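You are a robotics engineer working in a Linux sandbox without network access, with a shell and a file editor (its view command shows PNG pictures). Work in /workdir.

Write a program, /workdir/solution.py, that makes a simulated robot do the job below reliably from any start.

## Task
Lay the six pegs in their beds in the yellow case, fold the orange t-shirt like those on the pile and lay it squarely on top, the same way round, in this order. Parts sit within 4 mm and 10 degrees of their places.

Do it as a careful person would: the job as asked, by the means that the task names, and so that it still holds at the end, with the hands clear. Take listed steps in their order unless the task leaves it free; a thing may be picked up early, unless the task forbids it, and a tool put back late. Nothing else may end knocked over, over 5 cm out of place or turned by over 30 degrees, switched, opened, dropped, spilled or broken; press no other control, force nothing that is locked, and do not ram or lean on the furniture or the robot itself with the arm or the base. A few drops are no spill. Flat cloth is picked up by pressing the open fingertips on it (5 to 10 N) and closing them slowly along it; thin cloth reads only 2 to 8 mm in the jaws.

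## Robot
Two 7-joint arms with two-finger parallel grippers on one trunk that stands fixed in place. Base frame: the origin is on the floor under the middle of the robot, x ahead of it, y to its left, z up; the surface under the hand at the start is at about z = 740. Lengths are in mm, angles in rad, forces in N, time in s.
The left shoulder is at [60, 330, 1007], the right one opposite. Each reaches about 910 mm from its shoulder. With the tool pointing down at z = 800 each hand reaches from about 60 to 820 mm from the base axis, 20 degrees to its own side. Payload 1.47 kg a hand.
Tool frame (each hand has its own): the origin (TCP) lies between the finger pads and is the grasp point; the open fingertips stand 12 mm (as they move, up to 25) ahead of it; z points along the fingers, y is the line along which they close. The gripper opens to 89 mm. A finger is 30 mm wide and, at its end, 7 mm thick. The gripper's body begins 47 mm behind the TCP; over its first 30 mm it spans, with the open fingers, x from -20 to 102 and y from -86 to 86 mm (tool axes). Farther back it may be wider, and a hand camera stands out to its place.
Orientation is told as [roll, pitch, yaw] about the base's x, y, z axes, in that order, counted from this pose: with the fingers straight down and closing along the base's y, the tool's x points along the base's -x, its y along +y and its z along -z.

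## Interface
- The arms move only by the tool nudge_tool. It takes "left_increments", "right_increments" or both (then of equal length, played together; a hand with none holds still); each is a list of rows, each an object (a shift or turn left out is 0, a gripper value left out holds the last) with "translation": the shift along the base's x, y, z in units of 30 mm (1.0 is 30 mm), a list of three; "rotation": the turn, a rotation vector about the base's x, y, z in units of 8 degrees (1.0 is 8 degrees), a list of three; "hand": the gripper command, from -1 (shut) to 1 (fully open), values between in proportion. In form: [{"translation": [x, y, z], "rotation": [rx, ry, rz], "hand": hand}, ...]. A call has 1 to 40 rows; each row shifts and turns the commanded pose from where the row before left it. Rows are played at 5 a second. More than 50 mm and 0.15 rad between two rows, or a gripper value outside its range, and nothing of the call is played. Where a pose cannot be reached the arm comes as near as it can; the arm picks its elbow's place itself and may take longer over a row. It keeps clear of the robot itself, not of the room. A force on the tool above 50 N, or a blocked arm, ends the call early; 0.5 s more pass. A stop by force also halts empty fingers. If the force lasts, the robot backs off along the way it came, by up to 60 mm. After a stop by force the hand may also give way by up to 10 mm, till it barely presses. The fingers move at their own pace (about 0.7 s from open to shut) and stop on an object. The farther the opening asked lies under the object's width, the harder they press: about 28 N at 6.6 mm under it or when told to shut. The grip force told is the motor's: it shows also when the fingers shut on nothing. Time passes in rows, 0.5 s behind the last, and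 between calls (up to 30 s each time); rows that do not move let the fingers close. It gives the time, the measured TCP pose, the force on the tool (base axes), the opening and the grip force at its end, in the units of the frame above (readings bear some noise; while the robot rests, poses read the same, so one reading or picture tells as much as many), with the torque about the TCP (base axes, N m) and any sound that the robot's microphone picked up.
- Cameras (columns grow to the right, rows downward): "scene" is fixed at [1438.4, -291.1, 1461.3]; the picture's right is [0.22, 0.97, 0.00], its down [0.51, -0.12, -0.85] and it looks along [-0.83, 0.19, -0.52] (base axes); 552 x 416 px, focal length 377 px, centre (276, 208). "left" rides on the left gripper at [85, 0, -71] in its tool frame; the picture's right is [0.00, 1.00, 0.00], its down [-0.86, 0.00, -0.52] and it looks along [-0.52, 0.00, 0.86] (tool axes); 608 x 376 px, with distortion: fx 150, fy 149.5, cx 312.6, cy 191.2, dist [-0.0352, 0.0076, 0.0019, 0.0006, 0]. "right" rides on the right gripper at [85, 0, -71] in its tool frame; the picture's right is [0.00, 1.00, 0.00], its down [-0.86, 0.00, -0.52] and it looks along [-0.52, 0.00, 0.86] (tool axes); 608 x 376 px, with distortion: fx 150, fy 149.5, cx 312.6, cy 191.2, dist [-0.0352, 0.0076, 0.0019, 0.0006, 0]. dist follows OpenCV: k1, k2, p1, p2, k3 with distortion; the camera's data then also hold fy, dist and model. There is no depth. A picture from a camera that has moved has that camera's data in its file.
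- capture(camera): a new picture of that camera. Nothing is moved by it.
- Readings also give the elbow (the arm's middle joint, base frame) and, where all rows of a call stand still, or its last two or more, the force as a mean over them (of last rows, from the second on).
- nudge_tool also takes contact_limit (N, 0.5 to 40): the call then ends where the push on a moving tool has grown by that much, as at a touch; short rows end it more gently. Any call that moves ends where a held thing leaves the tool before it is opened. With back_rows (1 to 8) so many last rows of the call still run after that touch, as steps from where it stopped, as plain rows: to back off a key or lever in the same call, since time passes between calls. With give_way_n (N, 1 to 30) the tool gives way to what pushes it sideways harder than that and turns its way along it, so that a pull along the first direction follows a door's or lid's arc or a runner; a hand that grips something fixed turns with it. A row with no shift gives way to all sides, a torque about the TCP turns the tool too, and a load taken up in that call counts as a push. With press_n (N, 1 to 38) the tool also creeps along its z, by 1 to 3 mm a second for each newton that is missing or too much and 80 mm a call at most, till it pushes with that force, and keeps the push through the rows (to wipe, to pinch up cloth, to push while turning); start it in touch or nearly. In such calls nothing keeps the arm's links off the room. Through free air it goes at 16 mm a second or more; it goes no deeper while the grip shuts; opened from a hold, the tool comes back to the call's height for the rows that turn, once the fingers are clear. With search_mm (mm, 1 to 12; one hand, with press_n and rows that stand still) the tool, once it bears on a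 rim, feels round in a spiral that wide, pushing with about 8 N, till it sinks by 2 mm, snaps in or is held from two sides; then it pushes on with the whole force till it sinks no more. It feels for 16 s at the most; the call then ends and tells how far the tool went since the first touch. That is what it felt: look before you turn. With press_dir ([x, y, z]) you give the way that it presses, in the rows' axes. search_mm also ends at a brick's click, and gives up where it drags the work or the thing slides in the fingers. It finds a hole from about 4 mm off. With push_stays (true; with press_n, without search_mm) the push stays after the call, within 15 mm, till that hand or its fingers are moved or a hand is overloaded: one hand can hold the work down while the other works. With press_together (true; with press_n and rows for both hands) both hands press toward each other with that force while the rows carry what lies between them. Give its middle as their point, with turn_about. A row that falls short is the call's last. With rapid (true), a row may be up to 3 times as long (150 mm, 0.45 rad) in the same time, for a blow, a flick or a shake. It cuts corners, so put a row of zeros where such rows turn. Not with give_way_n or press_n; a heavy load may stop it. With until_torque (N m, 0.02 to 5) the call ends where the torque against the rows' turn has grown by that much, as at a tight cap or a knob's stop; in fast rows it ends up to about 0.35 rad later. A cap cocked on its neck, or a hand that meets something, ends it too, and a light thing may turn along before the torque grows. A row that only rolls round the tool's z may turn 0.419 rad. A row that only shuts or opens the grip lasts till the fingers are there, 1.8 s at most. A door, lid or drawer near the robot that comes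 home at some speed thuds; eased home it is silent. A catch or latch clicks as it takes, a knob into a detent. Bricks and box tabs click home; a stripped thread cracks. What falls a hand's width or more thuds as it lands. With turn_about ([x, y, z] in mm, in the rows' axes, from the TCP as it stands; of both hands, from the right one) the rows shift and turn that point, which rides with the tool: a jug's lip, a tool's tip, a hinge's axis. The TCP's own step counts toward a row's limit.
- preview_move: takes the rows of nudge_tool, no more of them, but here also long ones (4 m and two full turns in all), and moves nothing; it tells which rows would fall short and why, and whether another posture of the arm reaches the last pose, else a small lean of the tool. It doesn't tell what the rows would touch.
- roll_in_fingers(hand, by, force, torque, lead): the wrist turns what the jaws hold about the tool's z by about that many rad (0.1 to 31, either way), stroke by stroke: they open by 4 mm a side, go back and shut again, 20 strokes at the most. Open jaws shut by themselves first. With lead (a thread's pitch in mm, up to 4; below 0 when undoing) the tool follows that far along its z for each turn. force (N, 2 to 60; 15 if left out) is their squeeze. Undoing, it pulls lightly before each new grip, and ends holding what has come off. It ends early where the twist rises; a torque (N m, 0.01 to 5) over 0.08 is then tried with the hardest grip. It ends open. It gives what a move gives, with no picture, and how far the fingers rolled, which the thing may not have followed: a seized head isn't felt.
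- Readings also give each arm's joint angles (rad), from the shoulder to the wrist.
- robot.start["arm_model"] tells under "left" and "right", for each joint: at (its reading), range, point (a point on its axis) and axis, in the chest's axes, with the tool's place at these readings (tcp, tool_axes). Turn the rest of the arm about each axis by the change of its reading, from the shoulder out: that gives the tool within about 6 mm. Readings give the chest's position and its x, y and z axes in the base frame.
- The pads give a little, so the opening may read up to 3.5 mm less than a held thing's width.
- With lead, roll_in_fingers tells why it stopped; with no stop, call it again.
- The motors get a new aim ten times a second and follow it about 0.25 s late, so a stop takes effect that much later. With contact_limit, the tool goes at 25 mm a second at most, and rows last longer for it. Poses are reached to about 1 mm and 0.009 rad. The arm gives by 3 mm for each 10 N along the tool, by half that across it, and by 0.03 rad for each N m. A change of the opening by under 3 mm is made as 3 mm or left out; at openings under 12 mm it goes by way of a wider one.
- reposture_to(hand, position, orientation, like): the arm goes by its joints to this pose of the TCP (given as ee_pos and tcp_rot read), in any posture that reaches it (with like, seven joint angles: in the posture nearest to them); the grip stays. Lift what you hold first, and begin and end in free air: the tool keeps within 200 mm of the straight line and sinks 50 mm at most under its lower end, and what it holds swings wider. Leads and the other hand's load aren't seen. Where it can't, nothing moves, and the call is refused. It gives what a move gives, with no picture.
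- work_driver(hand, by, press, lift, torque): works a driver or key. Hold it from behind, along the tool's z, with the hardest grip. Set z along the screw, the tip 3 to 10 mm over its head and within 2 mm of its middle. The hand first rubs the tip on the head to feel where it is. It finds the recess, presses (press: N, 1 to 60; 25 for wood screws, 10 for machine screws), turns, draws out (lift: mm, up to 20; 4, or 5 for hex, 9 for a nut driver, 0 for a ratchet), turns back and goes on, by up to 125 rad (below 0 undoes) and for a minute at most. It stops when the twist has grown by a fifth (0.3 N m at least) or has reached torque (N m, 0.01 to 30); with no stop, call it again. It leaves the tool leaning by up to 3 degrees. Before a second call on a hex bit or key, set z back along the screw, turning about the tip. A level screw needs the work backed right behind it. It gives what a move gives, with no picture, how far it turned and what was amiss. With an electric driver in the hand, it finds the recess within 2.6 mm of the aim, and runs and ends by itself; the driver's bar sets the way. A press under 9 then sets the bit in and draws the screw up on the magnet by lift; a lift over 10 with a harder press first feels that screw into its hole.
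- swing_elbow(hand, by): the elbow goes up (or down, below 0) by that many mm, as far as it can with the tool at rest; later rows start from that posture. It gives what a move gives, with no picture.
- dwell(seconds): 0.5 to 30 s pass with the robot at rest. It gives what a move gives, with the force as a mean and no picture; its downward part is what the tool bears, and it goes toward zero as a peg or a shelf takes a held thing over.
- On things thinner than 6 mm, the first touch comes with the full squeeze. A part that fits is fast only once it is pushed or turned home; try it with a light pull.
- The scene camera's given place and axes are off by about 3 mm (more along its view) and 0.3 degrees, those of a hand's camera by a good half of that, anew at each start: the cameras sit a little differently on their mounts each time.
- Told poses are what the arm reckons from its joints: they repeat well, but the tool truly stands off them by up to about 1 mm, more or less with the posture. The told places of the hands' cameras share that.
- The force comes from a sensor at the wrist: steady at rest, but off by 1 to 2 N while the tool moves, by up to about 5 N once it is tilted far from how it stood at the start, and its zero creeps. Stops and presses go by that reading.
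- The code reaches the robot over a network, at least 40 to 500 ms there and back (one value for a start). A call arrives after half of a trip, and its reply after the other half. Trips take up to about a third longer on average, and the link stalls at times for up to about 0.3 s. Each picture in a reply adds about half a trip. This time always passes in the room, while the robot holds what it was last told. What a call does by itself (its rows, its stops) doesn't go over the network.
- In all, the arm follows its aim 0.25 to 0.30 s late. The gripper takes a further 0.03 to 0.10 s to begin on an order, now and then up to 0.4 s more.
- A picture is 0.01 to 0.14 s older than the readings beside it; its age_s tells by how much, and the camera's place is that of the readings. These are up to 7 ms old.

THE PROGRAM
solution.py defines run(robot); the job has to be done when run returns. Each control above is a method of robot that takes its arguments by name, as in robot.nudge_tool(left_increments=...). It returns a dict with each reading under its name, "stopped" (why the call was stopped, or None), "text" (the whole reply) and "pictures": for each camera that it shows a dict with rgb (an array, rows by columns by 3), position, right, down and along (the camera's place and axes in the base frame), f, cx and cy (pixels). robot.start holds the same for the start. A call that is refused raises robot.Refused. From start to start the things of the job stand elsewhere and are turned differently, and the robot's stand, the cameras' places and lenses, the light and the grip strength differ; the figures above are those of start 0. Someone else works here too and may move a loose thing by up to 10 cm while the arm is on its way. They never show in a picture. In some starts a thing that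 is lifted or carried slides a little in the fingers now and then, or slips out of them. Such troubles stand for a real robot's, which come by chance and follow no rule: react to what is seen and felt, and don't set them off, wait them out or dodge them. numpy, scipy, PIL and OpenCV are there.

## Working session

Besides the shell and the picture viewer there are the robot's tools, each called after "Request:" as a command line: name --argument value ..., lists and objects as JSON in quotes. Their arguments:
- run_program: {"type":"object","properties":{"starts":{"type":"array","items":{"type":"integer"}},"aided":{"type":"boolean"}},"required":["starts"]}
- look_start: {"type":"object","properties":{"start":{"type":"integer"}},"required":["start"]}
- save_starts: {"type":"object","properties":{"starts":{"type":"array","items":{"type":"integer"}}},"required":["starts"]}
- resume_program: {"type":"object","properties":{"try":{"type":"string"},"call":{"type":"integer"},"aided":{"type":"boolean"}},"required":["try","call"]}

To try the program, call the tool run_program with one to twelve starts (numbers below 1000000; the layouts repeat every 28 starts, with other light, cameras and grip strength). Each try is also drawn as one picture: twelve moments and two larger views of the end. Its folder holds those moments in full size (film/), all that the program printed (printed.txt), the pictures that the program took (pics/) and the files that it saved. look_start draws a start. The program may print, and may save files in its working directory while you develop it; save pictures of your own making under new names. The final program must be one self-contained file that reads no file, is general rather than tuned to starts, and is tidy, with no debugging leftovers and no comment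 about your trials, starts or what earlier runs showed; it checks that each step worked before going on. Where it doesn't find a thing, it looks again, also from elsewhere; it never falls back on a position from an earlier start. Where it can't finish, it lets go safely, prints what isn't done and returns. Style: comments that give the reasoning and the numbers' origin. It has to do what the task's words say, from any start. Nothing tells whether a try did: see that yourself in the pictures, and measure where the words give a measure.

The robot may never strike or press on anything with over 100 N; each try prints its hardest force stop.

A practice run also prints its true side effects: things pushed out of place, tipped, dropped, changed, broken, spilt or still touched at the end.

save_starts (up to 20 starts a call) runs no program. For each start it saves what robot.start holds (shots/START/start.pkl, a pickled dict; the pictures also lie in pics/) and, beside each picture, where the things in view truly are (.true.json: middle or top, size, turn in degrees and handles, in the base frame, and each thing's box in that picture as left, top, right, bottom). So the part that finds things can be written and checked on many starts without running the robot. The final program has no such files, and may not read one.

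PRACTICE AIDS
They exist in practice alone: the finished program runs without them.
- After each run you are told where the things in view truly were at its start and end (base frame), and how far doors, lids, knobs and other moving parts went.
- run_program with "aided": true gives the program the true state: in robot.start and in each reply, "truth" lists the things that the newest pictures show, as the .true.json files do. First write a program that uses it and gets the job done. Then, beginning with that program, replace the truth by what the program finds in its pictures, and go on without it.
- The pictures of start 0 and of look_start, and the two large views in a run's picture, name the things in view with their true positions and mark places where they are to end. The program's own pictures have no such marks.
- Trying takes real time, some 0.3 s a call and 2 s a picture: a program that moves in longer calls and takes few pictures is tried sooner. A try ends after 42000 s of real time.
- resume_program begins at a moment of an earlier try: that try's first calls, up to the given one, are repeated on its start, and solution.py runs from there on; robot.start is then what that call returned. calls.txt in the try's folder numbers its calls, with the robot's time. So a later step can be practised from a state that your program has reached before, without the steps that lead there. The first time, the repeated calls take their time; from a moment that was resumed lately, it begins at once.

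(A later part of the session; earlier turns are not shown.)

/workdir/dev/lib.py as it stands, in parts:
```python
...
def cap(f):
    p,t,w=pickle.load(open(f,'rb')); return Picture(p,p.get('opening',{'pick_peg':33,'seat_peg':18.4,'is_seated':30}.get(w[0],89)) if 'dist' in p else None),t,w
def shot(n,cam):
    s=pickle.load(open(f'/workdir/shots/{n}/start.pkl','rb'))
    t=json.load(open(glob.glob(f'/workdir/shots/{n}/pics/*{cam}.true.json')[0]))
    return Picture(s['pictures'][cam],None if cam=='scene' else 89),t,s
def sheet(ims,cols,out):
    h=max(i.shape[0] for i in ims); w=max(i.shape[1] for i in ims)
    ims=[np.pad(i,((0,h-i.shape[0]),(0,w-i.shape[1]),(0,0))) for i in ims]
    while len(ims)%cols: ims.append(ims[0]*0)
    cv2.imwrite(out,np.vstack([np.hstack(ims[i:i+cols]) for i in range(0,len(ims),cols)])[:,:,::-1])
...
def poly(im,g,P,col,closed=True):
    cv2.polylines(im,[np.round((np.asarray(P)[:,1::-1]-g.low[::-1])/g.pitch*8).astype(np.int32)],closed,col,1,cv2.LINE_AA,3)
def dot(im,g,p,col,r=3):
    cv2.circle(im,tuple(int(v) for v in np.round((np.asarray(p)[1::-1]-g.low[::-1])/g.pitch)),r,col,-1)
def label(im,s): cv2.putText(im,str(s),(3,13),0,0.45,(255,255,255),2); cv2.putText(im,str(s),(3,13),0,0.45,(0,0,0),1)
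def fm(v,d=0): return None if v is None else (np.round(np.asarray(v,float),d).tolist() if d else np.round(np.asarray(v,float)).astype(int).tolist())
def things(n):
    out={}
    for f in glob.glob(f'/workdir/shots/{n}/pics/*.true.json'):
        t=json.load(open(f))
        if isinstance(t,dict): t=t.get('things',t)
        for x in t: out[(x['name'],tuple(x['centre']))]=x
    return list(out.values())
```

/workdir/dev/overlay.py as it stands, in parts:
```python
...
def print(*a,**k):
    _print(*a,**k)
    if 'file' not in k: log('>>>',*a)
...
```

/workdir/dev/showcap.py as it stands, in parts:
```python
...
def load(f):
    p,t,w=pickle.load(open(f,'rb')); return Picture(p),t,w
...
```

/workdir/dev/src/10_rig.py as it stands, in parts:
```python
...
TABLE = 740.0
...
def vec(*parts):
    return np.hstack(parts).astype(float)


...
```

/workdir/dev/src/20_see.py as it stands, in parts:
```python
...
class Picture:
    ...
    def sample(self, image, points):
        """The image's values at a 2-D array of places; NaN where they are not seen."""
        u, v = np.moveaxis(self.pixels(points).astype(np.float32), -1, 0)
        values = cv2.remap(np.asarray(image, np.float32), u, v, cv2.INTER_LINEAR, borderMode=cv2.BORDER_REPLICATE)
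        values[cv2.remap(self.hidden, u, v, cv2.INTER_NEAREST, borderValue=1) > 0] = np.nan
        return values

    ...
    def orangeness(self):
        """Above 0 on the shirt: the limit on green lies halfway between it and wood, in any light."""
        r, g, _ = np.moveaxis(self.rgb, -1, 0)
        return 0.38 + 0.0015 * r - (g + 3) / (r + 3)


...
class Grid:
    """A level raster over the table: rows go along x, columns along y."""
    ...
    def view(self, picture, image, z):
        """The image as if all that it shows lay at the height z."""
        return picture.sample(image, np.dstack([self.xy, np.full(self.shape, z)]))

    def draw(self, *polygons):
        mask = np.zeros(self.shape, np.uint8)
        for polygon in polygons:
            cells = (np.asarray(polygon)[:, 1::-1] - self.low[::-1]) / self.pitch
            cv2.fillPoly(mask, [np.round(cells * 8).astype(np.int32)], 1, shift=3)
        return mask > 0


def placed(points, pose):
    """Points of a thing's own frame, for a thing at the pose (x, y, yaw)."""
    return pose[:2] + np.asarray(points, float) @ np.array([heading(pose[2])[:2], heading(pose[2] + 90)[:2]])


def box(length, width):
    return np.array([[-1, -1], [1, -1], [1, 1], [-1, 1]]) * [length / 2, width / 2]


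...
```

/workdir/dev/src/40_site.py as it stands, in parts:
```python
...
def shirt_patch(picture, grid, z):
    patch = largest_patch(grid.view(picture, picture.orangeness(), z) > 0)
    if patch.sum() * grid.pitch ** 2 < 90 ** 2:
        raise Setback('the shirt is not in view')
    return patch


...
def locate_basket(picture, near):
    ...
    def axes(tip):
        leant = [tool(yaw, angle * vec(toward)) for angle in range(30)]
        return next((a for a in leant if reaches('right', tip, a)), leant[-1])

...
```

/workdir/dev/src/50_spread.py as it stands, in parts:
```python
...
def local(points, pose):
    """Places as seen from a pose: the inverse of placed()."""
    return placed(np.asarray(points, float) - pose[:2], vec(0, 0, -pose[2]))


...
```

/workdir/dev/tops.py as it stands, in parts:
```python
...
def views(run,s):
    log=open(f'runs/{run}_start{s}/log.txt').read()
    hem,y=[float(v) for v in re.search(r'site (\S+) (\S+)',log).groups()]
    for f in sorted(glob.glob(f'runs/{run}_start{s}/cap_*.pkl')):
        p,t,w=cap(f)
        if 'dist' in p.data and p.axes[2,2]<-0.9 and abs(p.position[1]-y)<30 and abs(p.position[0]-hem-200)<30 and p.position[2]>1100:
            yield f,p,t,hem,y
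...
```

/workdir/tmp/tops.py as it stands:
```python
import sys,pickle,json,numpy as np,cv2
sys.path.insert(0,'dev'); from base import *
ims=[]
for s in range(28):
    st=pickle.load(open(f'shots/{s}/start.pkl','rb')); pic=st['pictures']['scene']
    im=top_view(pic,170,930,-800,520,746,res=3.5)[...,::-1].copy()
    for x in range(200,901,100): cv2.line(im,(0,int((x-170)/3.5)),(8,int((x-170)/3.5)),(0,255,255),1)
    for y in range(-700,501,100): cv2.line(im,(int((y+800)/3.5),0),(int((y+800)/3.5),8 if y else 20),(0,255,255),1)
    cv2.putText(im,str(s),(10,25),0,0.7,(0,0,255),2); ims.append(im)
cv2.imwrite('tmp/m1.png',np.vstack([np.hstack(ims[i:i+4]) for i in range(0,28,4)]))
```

View /workdir/tmp/b.png

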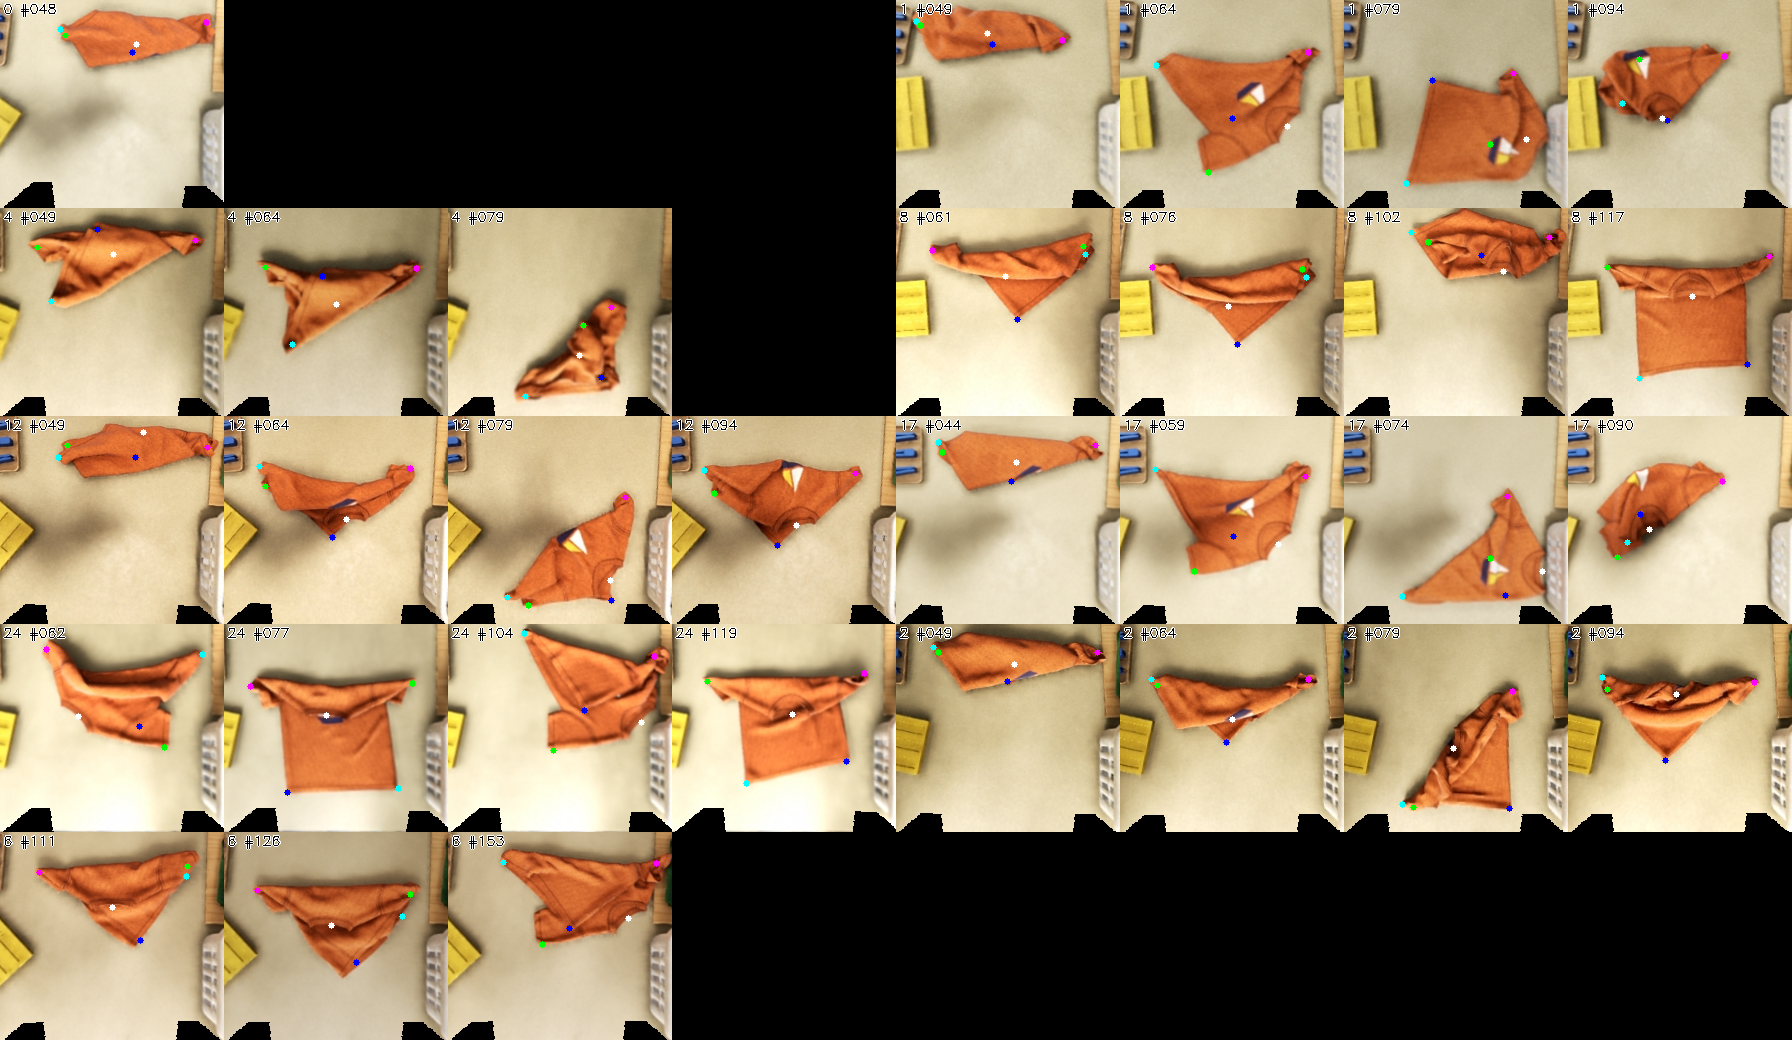

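View /workdir/tmp/a.png

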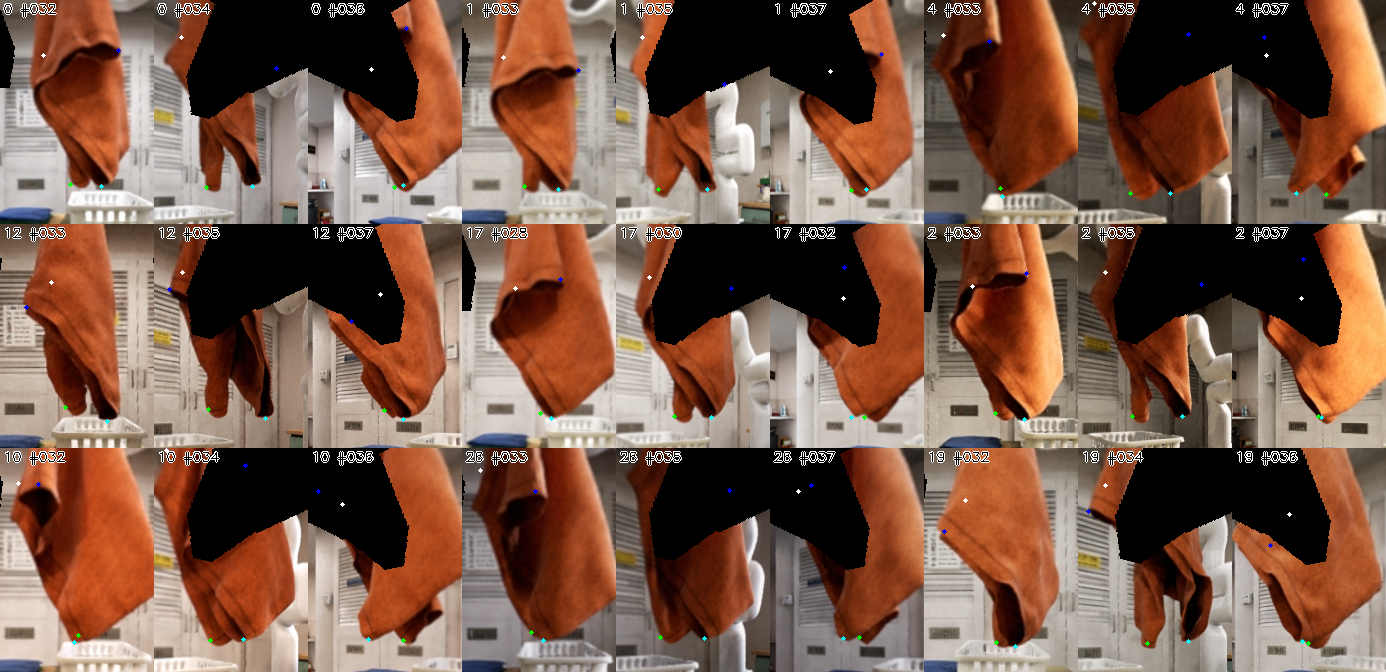

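```bash
cd /workdir; cat > tmp/t3.py <<'EOF'
exec(open('/workdir/dev/lib.py').read())
ims=[]
for s in (0,1,4,12,17,2,10,26,19,8,24,6):
    fs=[f for f in sorted(glob.glob(f'runs/027_start{s}/cap_*.pkl')) if 'find_lowest' in pickle.load(open(f,'rb'))[2]]
    for k in range(len(fs)//3):
        P=[cap(f) for f in fs[3*k:3*k+3]]
        sh=[x for x in P[2][1] if x['name']=='orange t-shirt']
        if not sh: continue
        C=np.array(sh[0]['own_corners']); 
        side=1 if P[0][0].axes[2,1]<0 else -1
        top=vec(P[0][0].position[0],P[0][0].position[1]-side*260,1330)
        grid = Grid(top[:2] - 120, top[:2] + 120, 4)
        points = np.array([np.column_stack([grid.xy.reshape(-1, 2), np.full(grid.xy.size // 2, z)]) for z in np.arange(TABLE + 40, top[2] - 120, 4)])
        votes=np.zeros(points.shape[:2], int)
        for picture,_,_ in P:
            seen = picture.sample(picture.orangeness(), points)
            votes += np.where(np.isnan(seen), 0, np.where(seen > 0, 1, -9))
        parts, count = ndimage.label((votes>1).reshape(-1, *grid.shape))
        cloth = points[(parts == np.argmax(np.bincount(parts.ravel())[1:]) + 1).reshape(votes.shape)]
        level=cloth[:,2].min()
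        im=np.zeros(grid.shape+(3,),np.uint8)
        for d in (48,36,24,12):
            c=((cloth[cloth[:,2]<level+d,:2]-grid.low)/4).round().astype(int); im[c[:,0],c[:,1]]=255-d*4
        low=cloth[cloth[:,2]<level+26]
        near=low[side*low[:,1]>(side*low[:,1]).max()-26]
        tip=vec(near[:,:2].mean(0),near[:,2].min())
        im=cv2.resize(im,None,fx=3,fy=3,interpolation=0); g=Grid(grid.low-1.3,grid.low+240,4/3)
        for c,col in zip(C,[(0,0,255),(0,255,255),(0,255,0),(255,0,255)]):
            if c[2]<level+70: dot(im,g,c,col,3)
        dot(im,g,tip,(255,0,0),3)
        im=np.ascontiguousarray(im[::-1,::-1]); label(im,f'{s} {fs[3*k][-7:-4]} {side} {fm(C[:,2]-level)}'); ims.append(im)
        print(s,k,side,fm(tip),[fm(c-tip) for c in C if c[2]<level+70])
sheet(ims,8,'tmp/a.png')
EOF
python3 tmp/t3.py
```

```text
0 0 1 [475, -179, 912] [[-2, 0, -4], [40, -53, -5]]
1 0 1 [475, 25, 904] [[-6, -7, -1], [43, -58, -1]]
4 0 1 [435, -59, 904] [[13, -12, -6], [16, -108, -7]]
12 0 1 [461, -158, 904] [[-9, -8, -7], [44, -66, 5]]
17 0 1 [582, -28, 904] [[6, -4, -5], [21, -72, -5]]
2 0 1 [575, -11, 900] [[0, -3, -1], [38, -67, -1]]
10 0 1 [482, -10, 904] [[10, -12, -3], [5, -104, -4]]
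26 0 1 [426, 14, 908] [[11, -16, -6], [30, -106, -4]]
19 0 1 [481, 10, 904] [[0, -10, -5], [23, -66, -8]]
8 0 1 [522, -104, 1064] [[12, -56, -18]]
8 1 -1 [501, -156, 964] [[49, 90, -22], [-13, 16, 4]]
8 2 1 [518, -81, 916] [[46, -87, -21], [-1, -60, -5]]
24 0 1 [475, -234, 1048] [[-5, -22, -7]]
24 1 -1 [461, -272, 996] [[0, 33, -15], [-44, 79, -11]]
24 2 1 [442, -177, 904] [[28, -82, -22], [7, -3, 2]]
6 0 1 [481, -64, 1076] [[85, 14, 57], [-9, -43, -11]]
6 1 -1 [580, -151, 1016] [[59, 9, 29], [-57, 56, -11]]
6 2 -1 [587, -126, 988] [[51, 56, 3], [-27, 25, 3]]
6 3 1 [604, 10, 984] [[-8, -22, -6]]
6 4 1 [614, -3, 960] [[-1, -11, -2]]
6 5 1 [576, -30, 904] [[-7, -50, -11], [37, -84, 19]]
```

View /workdir/tmp/a.png

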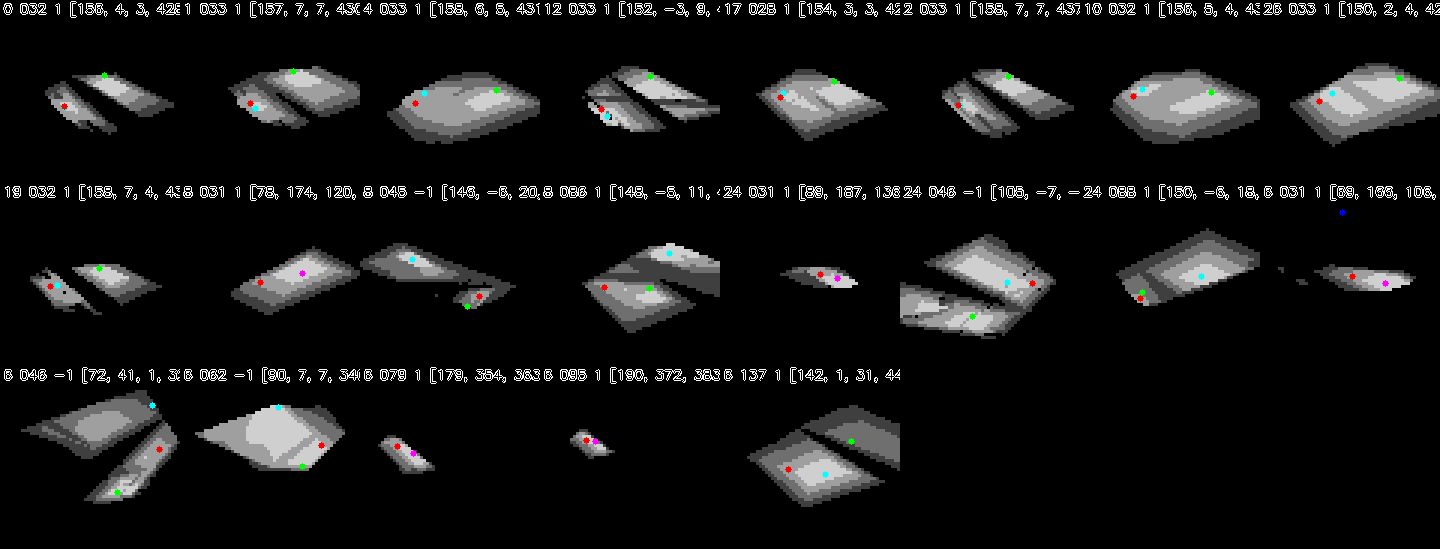

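```bash
cd /workdir; cat > tmp/t3b.py <<'EOF'
src=open('tmp/t3.py').read()
for k in (0.2,0.3,0.4):
    print('k',k)
    exec(src.replace("near=low[side*low[:,1]>(side*low[:,1]).max()-26]",f"sc=cloth[:,2]-{k}*side*cloth[:,1]; near=cloth[sc<sc.min()+8]").replace("print(s,k,side,fm(tip),[fm(c-tip) for c in C if c[2]<level+70])","print(s,k,[fm(c-tip) for c in C if c[2]<level+50],end=' | ')"))
    print()
EOF
python3 tmp/t3b.py
cat > tmp/t4.py <<'EOF'
exec(open('/workdir/dev/lib.py').read())
for n in range(28):
    T={t['name']:t for t in things(n)}
    if n==0: print(T.keys()); print({k:v for k,v in T.items() if 'bask' in k or 'tray' in k})
    pegs=np.array([t['centre'] for t in things(n) if 'storm' in t['name']])
    sh=T['orange t-shirt']; case=T['yellow peg case']; blue=T['folded blue t-shirt']
    cp=vec(case['centre'][:2],case['yaw'])
    ce=placed(box(*case['size'][:2]),cp)[:,1].min()
    sy=min(ce-200,blue['centre'][1]+110+265); hem=blue['centre'][0]-7-125-238
    print(n,'site',round(hem),round(sy),'pegs y',round(pegs[:,1].min()-sy),'x',round(pegs[:,0].min()-hem),'tip',fm(np.array(sh['own_corners'][3])-sh['centre']),[fm(v['centre']) for k,v in T.items() if 'bask' in k])
EOF
python3 tmp/t4.py
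```

```text
k 0.2
0 0 [[-6, 12, 4], [36, -41, 3]] | 1 0 [[-8, 5, 7], [41, -46, 7]] | 4 0 [[8, -7, 6], [11, -103, 5]] | 12 0 [[-2, -1, -3], [51, -59, 9]] | 17 0 [[7, 18, 3], [22, -50, 3]] | 2 0 [[-4, 19, 7], [34, -45, 7]] | 10 0 [[5, -4, -3], [0, -96, -4]] | 26 0 [[8, 1, -2], [27, -89, 0]] | 19 0 [[-5, 19, 7], [18, -37, 4]] | 8 0 [[-3, -12, -2]] | 8 1 [[22, 46, -6], [-40, -28, 20]] | 8 2 [[31, -35, -5], [-16, -8, 11]] | 24 0 [[4, -1, 1]] | 24 1 [[0, 2, -7], [-44, 48, -3]] | 24 2 [[9, -33, -6], [-12, 46, 18]] | 6 0 [[-1, -6, 1]] | 6 1 [[93, -20, 41], [-23, 27, 1]] | 6 2 [[60, 46, 7], [-18, 15, 7]] | 6 3 [[0, -6, -2]] | 6 4 [[2, -2, -2]] | 6 5 [[-1, -20, 1], [43, -54, 31]] | 
k 0.3
0 0 [[-1, -1, -4], [41, -54, -5]] | 1 0 [[-4, -7, -1], [45, -58, -1]] | 4 0 [[8, -10, -6], [11, -106, -7]] | 12 0 [[-3, -5, -3], [50, -63, 9]] | 17 0 [[6, 5, -5], [21, -63, -5]] | 2 0 [[2, 4, -1], [40, -60, -1]] | 10 0 [[6, -7, -3], [1, -99, -4]] | 26 0 [[7, -5, -2], [26, -95, 0]] | 19 0 [[-1, -3, 7], [22, -59, 4]] | 8 0 [[0, -21, -2]] | 8 1 [[48, 94, -22], [-14, 20, 4]] | 8 2 [[44, -68, -5], [-3, -41, 11]] | 24 0 [[2, -7, 1]] | 24 1 [[2, 10, -7], [-42, 56, -3]] | 24 2 [[29, -83, -22], [8, -4, 2]] | 6 0 [[-3, -18, 1]] | 6 1 [[78, -7, 41], [-38, 40, 1]] | 6 2 [[60, 48, 7], [-18, 17, 7]] | 6 3 [[-2, -9, -2]] | 6 4 [[1, -3, -2]] | 6 5 [[-2, -29, 1], [42, -63, 31]] | 
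k 0.4
0 0 [[-2, -3, -4], [40, -56, -5]] | 1 0 [[-5, -10, -1], [44, -61, -1]] | 4 0 [[9, -13, -6], [12, -109, -7]] | 12 0 [[-4, -8, -3], [49, -66, 9]] | 17 0 [[5, 1, -5], [20, -67, -5]] | 2 0 [[2, 1, -1], [40, -63, -1]] | 10 0 [[6, -11, -3], [1, -103, -4]] | 26 0 [[6, -10, -2], [25, -100, 0]] | 19 0 [[-2, -8, -5], [21, -64, -8]] | 8 0 [[5, -63, -2]] | 8 1 [[47, 96, -22], [-15, 22, 4]] | 8 2 [[45, -87, -13], [-2, -60, 3]] | 24 0 [[0, -12, 1]] | 24 1 [[3, 16, -7], [-41, 62, -3]] | 24 2 [[27, -85, -22], [6, -6, 2]] | 6 0 [[-18, -134, -39]] | 6 1 [[68, 4, 41], [-48, 51, 1]] | 6 2 [[59, 50, 7], [-19, 19, 7]] | 6 3 [[-4, -12, -2]] | 6 4 [[0, -5, -2]] | 6 5 [[-4, -42, 1], [40, -76, 31]] | 
dict_keys(['yellow peg case', 'blue storm peg', 'orange t-shirt', 'laundry soap bar', 'kitchen scale'])
{}Traceback (most recent call last):
  File "/workdir/tmp/t4.py", line 6, in <module>
    sh=T['orange t-shirt']; case=T['yellow peg case']; blue=T['folded blue t-shirt']
                                                            ~^^^^^^^^^^^^^^^^^^^^^^^
KeyError: 'folded blue t-shirt'
```

```bash
cd /workdir; cat > tmp/t4.py <<'EOF'
exec(open('/workdir/dev/lib.py').read())
for n in range(28):
    T={t['name']:t for t in things(n)}
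    pegs=np.array([t['centre'] for t in things(n) if 'storm' in t['name']])
    sh=T['orange t-shirt']; case=T['yellow peg case']
    cp=vec(case['centre'][:2],case['yaw'])
    ce=placed(box(*case['size'][:2]),cp)[:,1].min()
    p,_,_=shot(n,'right')
    try: b=locate_basket(p,vec(sh['centre'][:2])); tip=fm(local([sh['own_corners'][3][:2]],b)[0])
    except Setback: tip=None
    k=np.argmin(pegs[:,1])
    print(n,'case',fm(cp),'edge',round(ce),'peg',fm(pegs[k,:2]-[0,ce]),'tip',fm(np.array(sh['own_corners'][3])-sh['centre']),'in basket',tip, fm(T['folded blue t-shirt']['centre']) if 'folded blue t-shirt' in T else '')
EOF
python3 tmp/t4.py
```

```text
0 case [520, 137, -125] edge 21 peg [771, 83] tip [37, -94, -33] in basket [38, -84] 
1 case [515, 281, -174] edge 202 peg [768, 97] tip [35, -95, -33] in basket [38, -85] 
2 case [512, 258, -103] edge 153 peg [779, 109] tip [32, -96, -33] in basket [36, -86] 
3 case [512, 140, 6] edge 61 peg [774, 89] tip [33, -96, -33] in basket [40, -72] 
4 case [468, 246, -112] edge 134 peg [631, 93] tip [27, -98, -33] in basket [32, -76] 
5 case [507, 304, 149] edge 197 peg [694, 53] tip [38, -94, -33] in basket [36, -80] 
6 case [507, 258, 43] edge 144 peg [770, 126] tip [35, -95, -33] in basket [43, -82] 
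7 case [500, 186, -40] edge 73 peg [691, 105] tip [31, -96, -33] in basket [37, -79] 
8 case [588, 186, 94] edge 89 peg [808, 129] tip [31, -96, -33] in basket [36, -78] 
9 case [533, 225, 100] edge 122 peg [679, 98] tip [35, -95, -33] in basket [35, -82] 
10 case [507, 335, -68] edge 223 peg [676, 36] tip [36, -94, -33] in basket [36, -81] 
11 case [482, 301, -132] edge 186 peg [760, 75] tip [35, -95, -33] in basket [39, -83] 
12 case [489, 119, 140] edge 6 peg [695, 94] tip [29, -97, -33] in basket [34, -84] 
13 case [503, 307, 81] edge 205 peg [780, 60] tip [23, -98, -33] in basket [37, -80] 
14 case [488, 273, -40] edge 160 peg [676, 95] tip [34, -95, -33] in basket [36, -82] 
15 case [467, 143, -58] edge 28 peg [625, 94] tip [36, -95, -33] in basket [39, -79] 
16 case [492, 243, 170] edge 158 peg [766, 112] tip [35, -95, -33] in basket [39, -84] 
17 case [531, 293, -19] edge 197 peg [722, 12] tip [35, -95, -33] in basket [37, -80] 
18 case [471, 186, 18] edge 91 peg [722, 125] tip [31, -97, -33] in basket [36, -82] 
19 case [521, 264, -79] edge 160 peg [770, 74] tip [27, -98, -33] in basket [38, -86] 
20 case [451, 238, 42] edge 124 peg [722, 86] tip [32, -96, -33] in basket [36, -82] 
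21 case [521, 130, 44] edge 16 peg [691, 112] tip [29, -97, -33] in basket [35, -78] 
22 case [533, 204, 70] edge 94 peg [688, 115] tip [39, -93, -33] in basket [37, -79] 
23 case [466, 144, -46] edge 29 peg [676, 97] tip [35, -95, -33] in basket [39, -79] 
24 case [509, 132, 78] edge 27 peg [675, 93] tip [34, -96, -33] in basket [37, -85] 
25 case [523, 274, -142] edge 162 peg [691, 116] tip [30, -97, -33] in basket [35, -80] 
26 case [473, 308, -122] edge 193 peg [641, 135] tip [35, -95, -33] in basket [32, -80] 
27 case [523, 308, -85] edge 210 peg [675, 100] tip [34, -95, -33] in basket [37, -85] [693, -355, 776]
```

```bash
cd /workdir; cp -r dev/src dev/src_027; cat > tmp/t5.py <<'EOF'
import sys; sys.argv=['x']
exec(open('dev/tops.py').read().split("if __name__")[0])
def mirrored(half): half=np.array(half,float); return np.vstack([half,half[::-1]*[1,-1]])
FLAT=mirrored([(0, 143), (223, 143), (222, 178), (312, 186), (353, 118), (388, 48), (370, 0)])
S=mirrored([(0,143),(190,143),(250,205),(280,205),(268,0)])
D=np.array([(0,215),(-15,0),(10,-190),(-25,-220),(-135,-175),(-215,-115),(-275,115),(-190,130),(-175,100)],float)
def match(grid,patch,outline):
    middle=(outline.max(0)+outline.min(0))/2
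    stamp=Grid((-280,-280),(281,281),grid.pitch)
    best=(0,None)
    for yaw in range(-27,28,3):
        m=stamp.draw(placed(outline-middle,vec(0,0,yaw))).astype(np.float32)
        common=cv2.filter2D(patch.astype(np.float32),-1,m,borderType=cv2.BORDER_CONSTANT)
        cell=np.unravel_index(np.argmax(common),common.shape)
        iou=common[cell]/(m.sum()+patch.sum()-common[cell])
        if iou>best[0]: best=(iou,vec(placed([-middle],vec(grid.xy[cell],yaw))[0],yaw))
    return best
ims=[]
import time
for s in (0,1,4,8,12,17,24,2,6,10,26):
    for f,p,t,hem,y in views('027',s):
        g=Grid((hem-120,y-350),(hem+560,y+350),4); patch=shirt_patch(p,g,745)
        pr=(patch&(g.view(p,p.orangeness(),745)<-0.1)).sum()*16
        t0=time.time(); r=[match(g,patch,o) for o in (FLAT,S,D,D*[1,-1])]; k=int(np.argmax([x[0] for x in r]))
        if r[k][0]<0.62: continue
        g2=Grid((hem-60,y-290),(hem+480,y+290),2.6); im=top(p,g2,745); poly(im,g2,placed((FLAT,S,D,D*[1,-1])[k],r[k][1]),(0,0,255))
        im=np.ascontiguousarray(im[::-1,::-1]); label(im,f"{s}#{f[-7:-4]} {'FSDd'[k]} {r[k][0]:.2f} p{pr}"); ims.append(im)
print(time.time()-t0)
sheet(ims,8,'tmp/a.png')
EOF
python3 tmp/t5.py
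```

```text
0.27136778831481934
```

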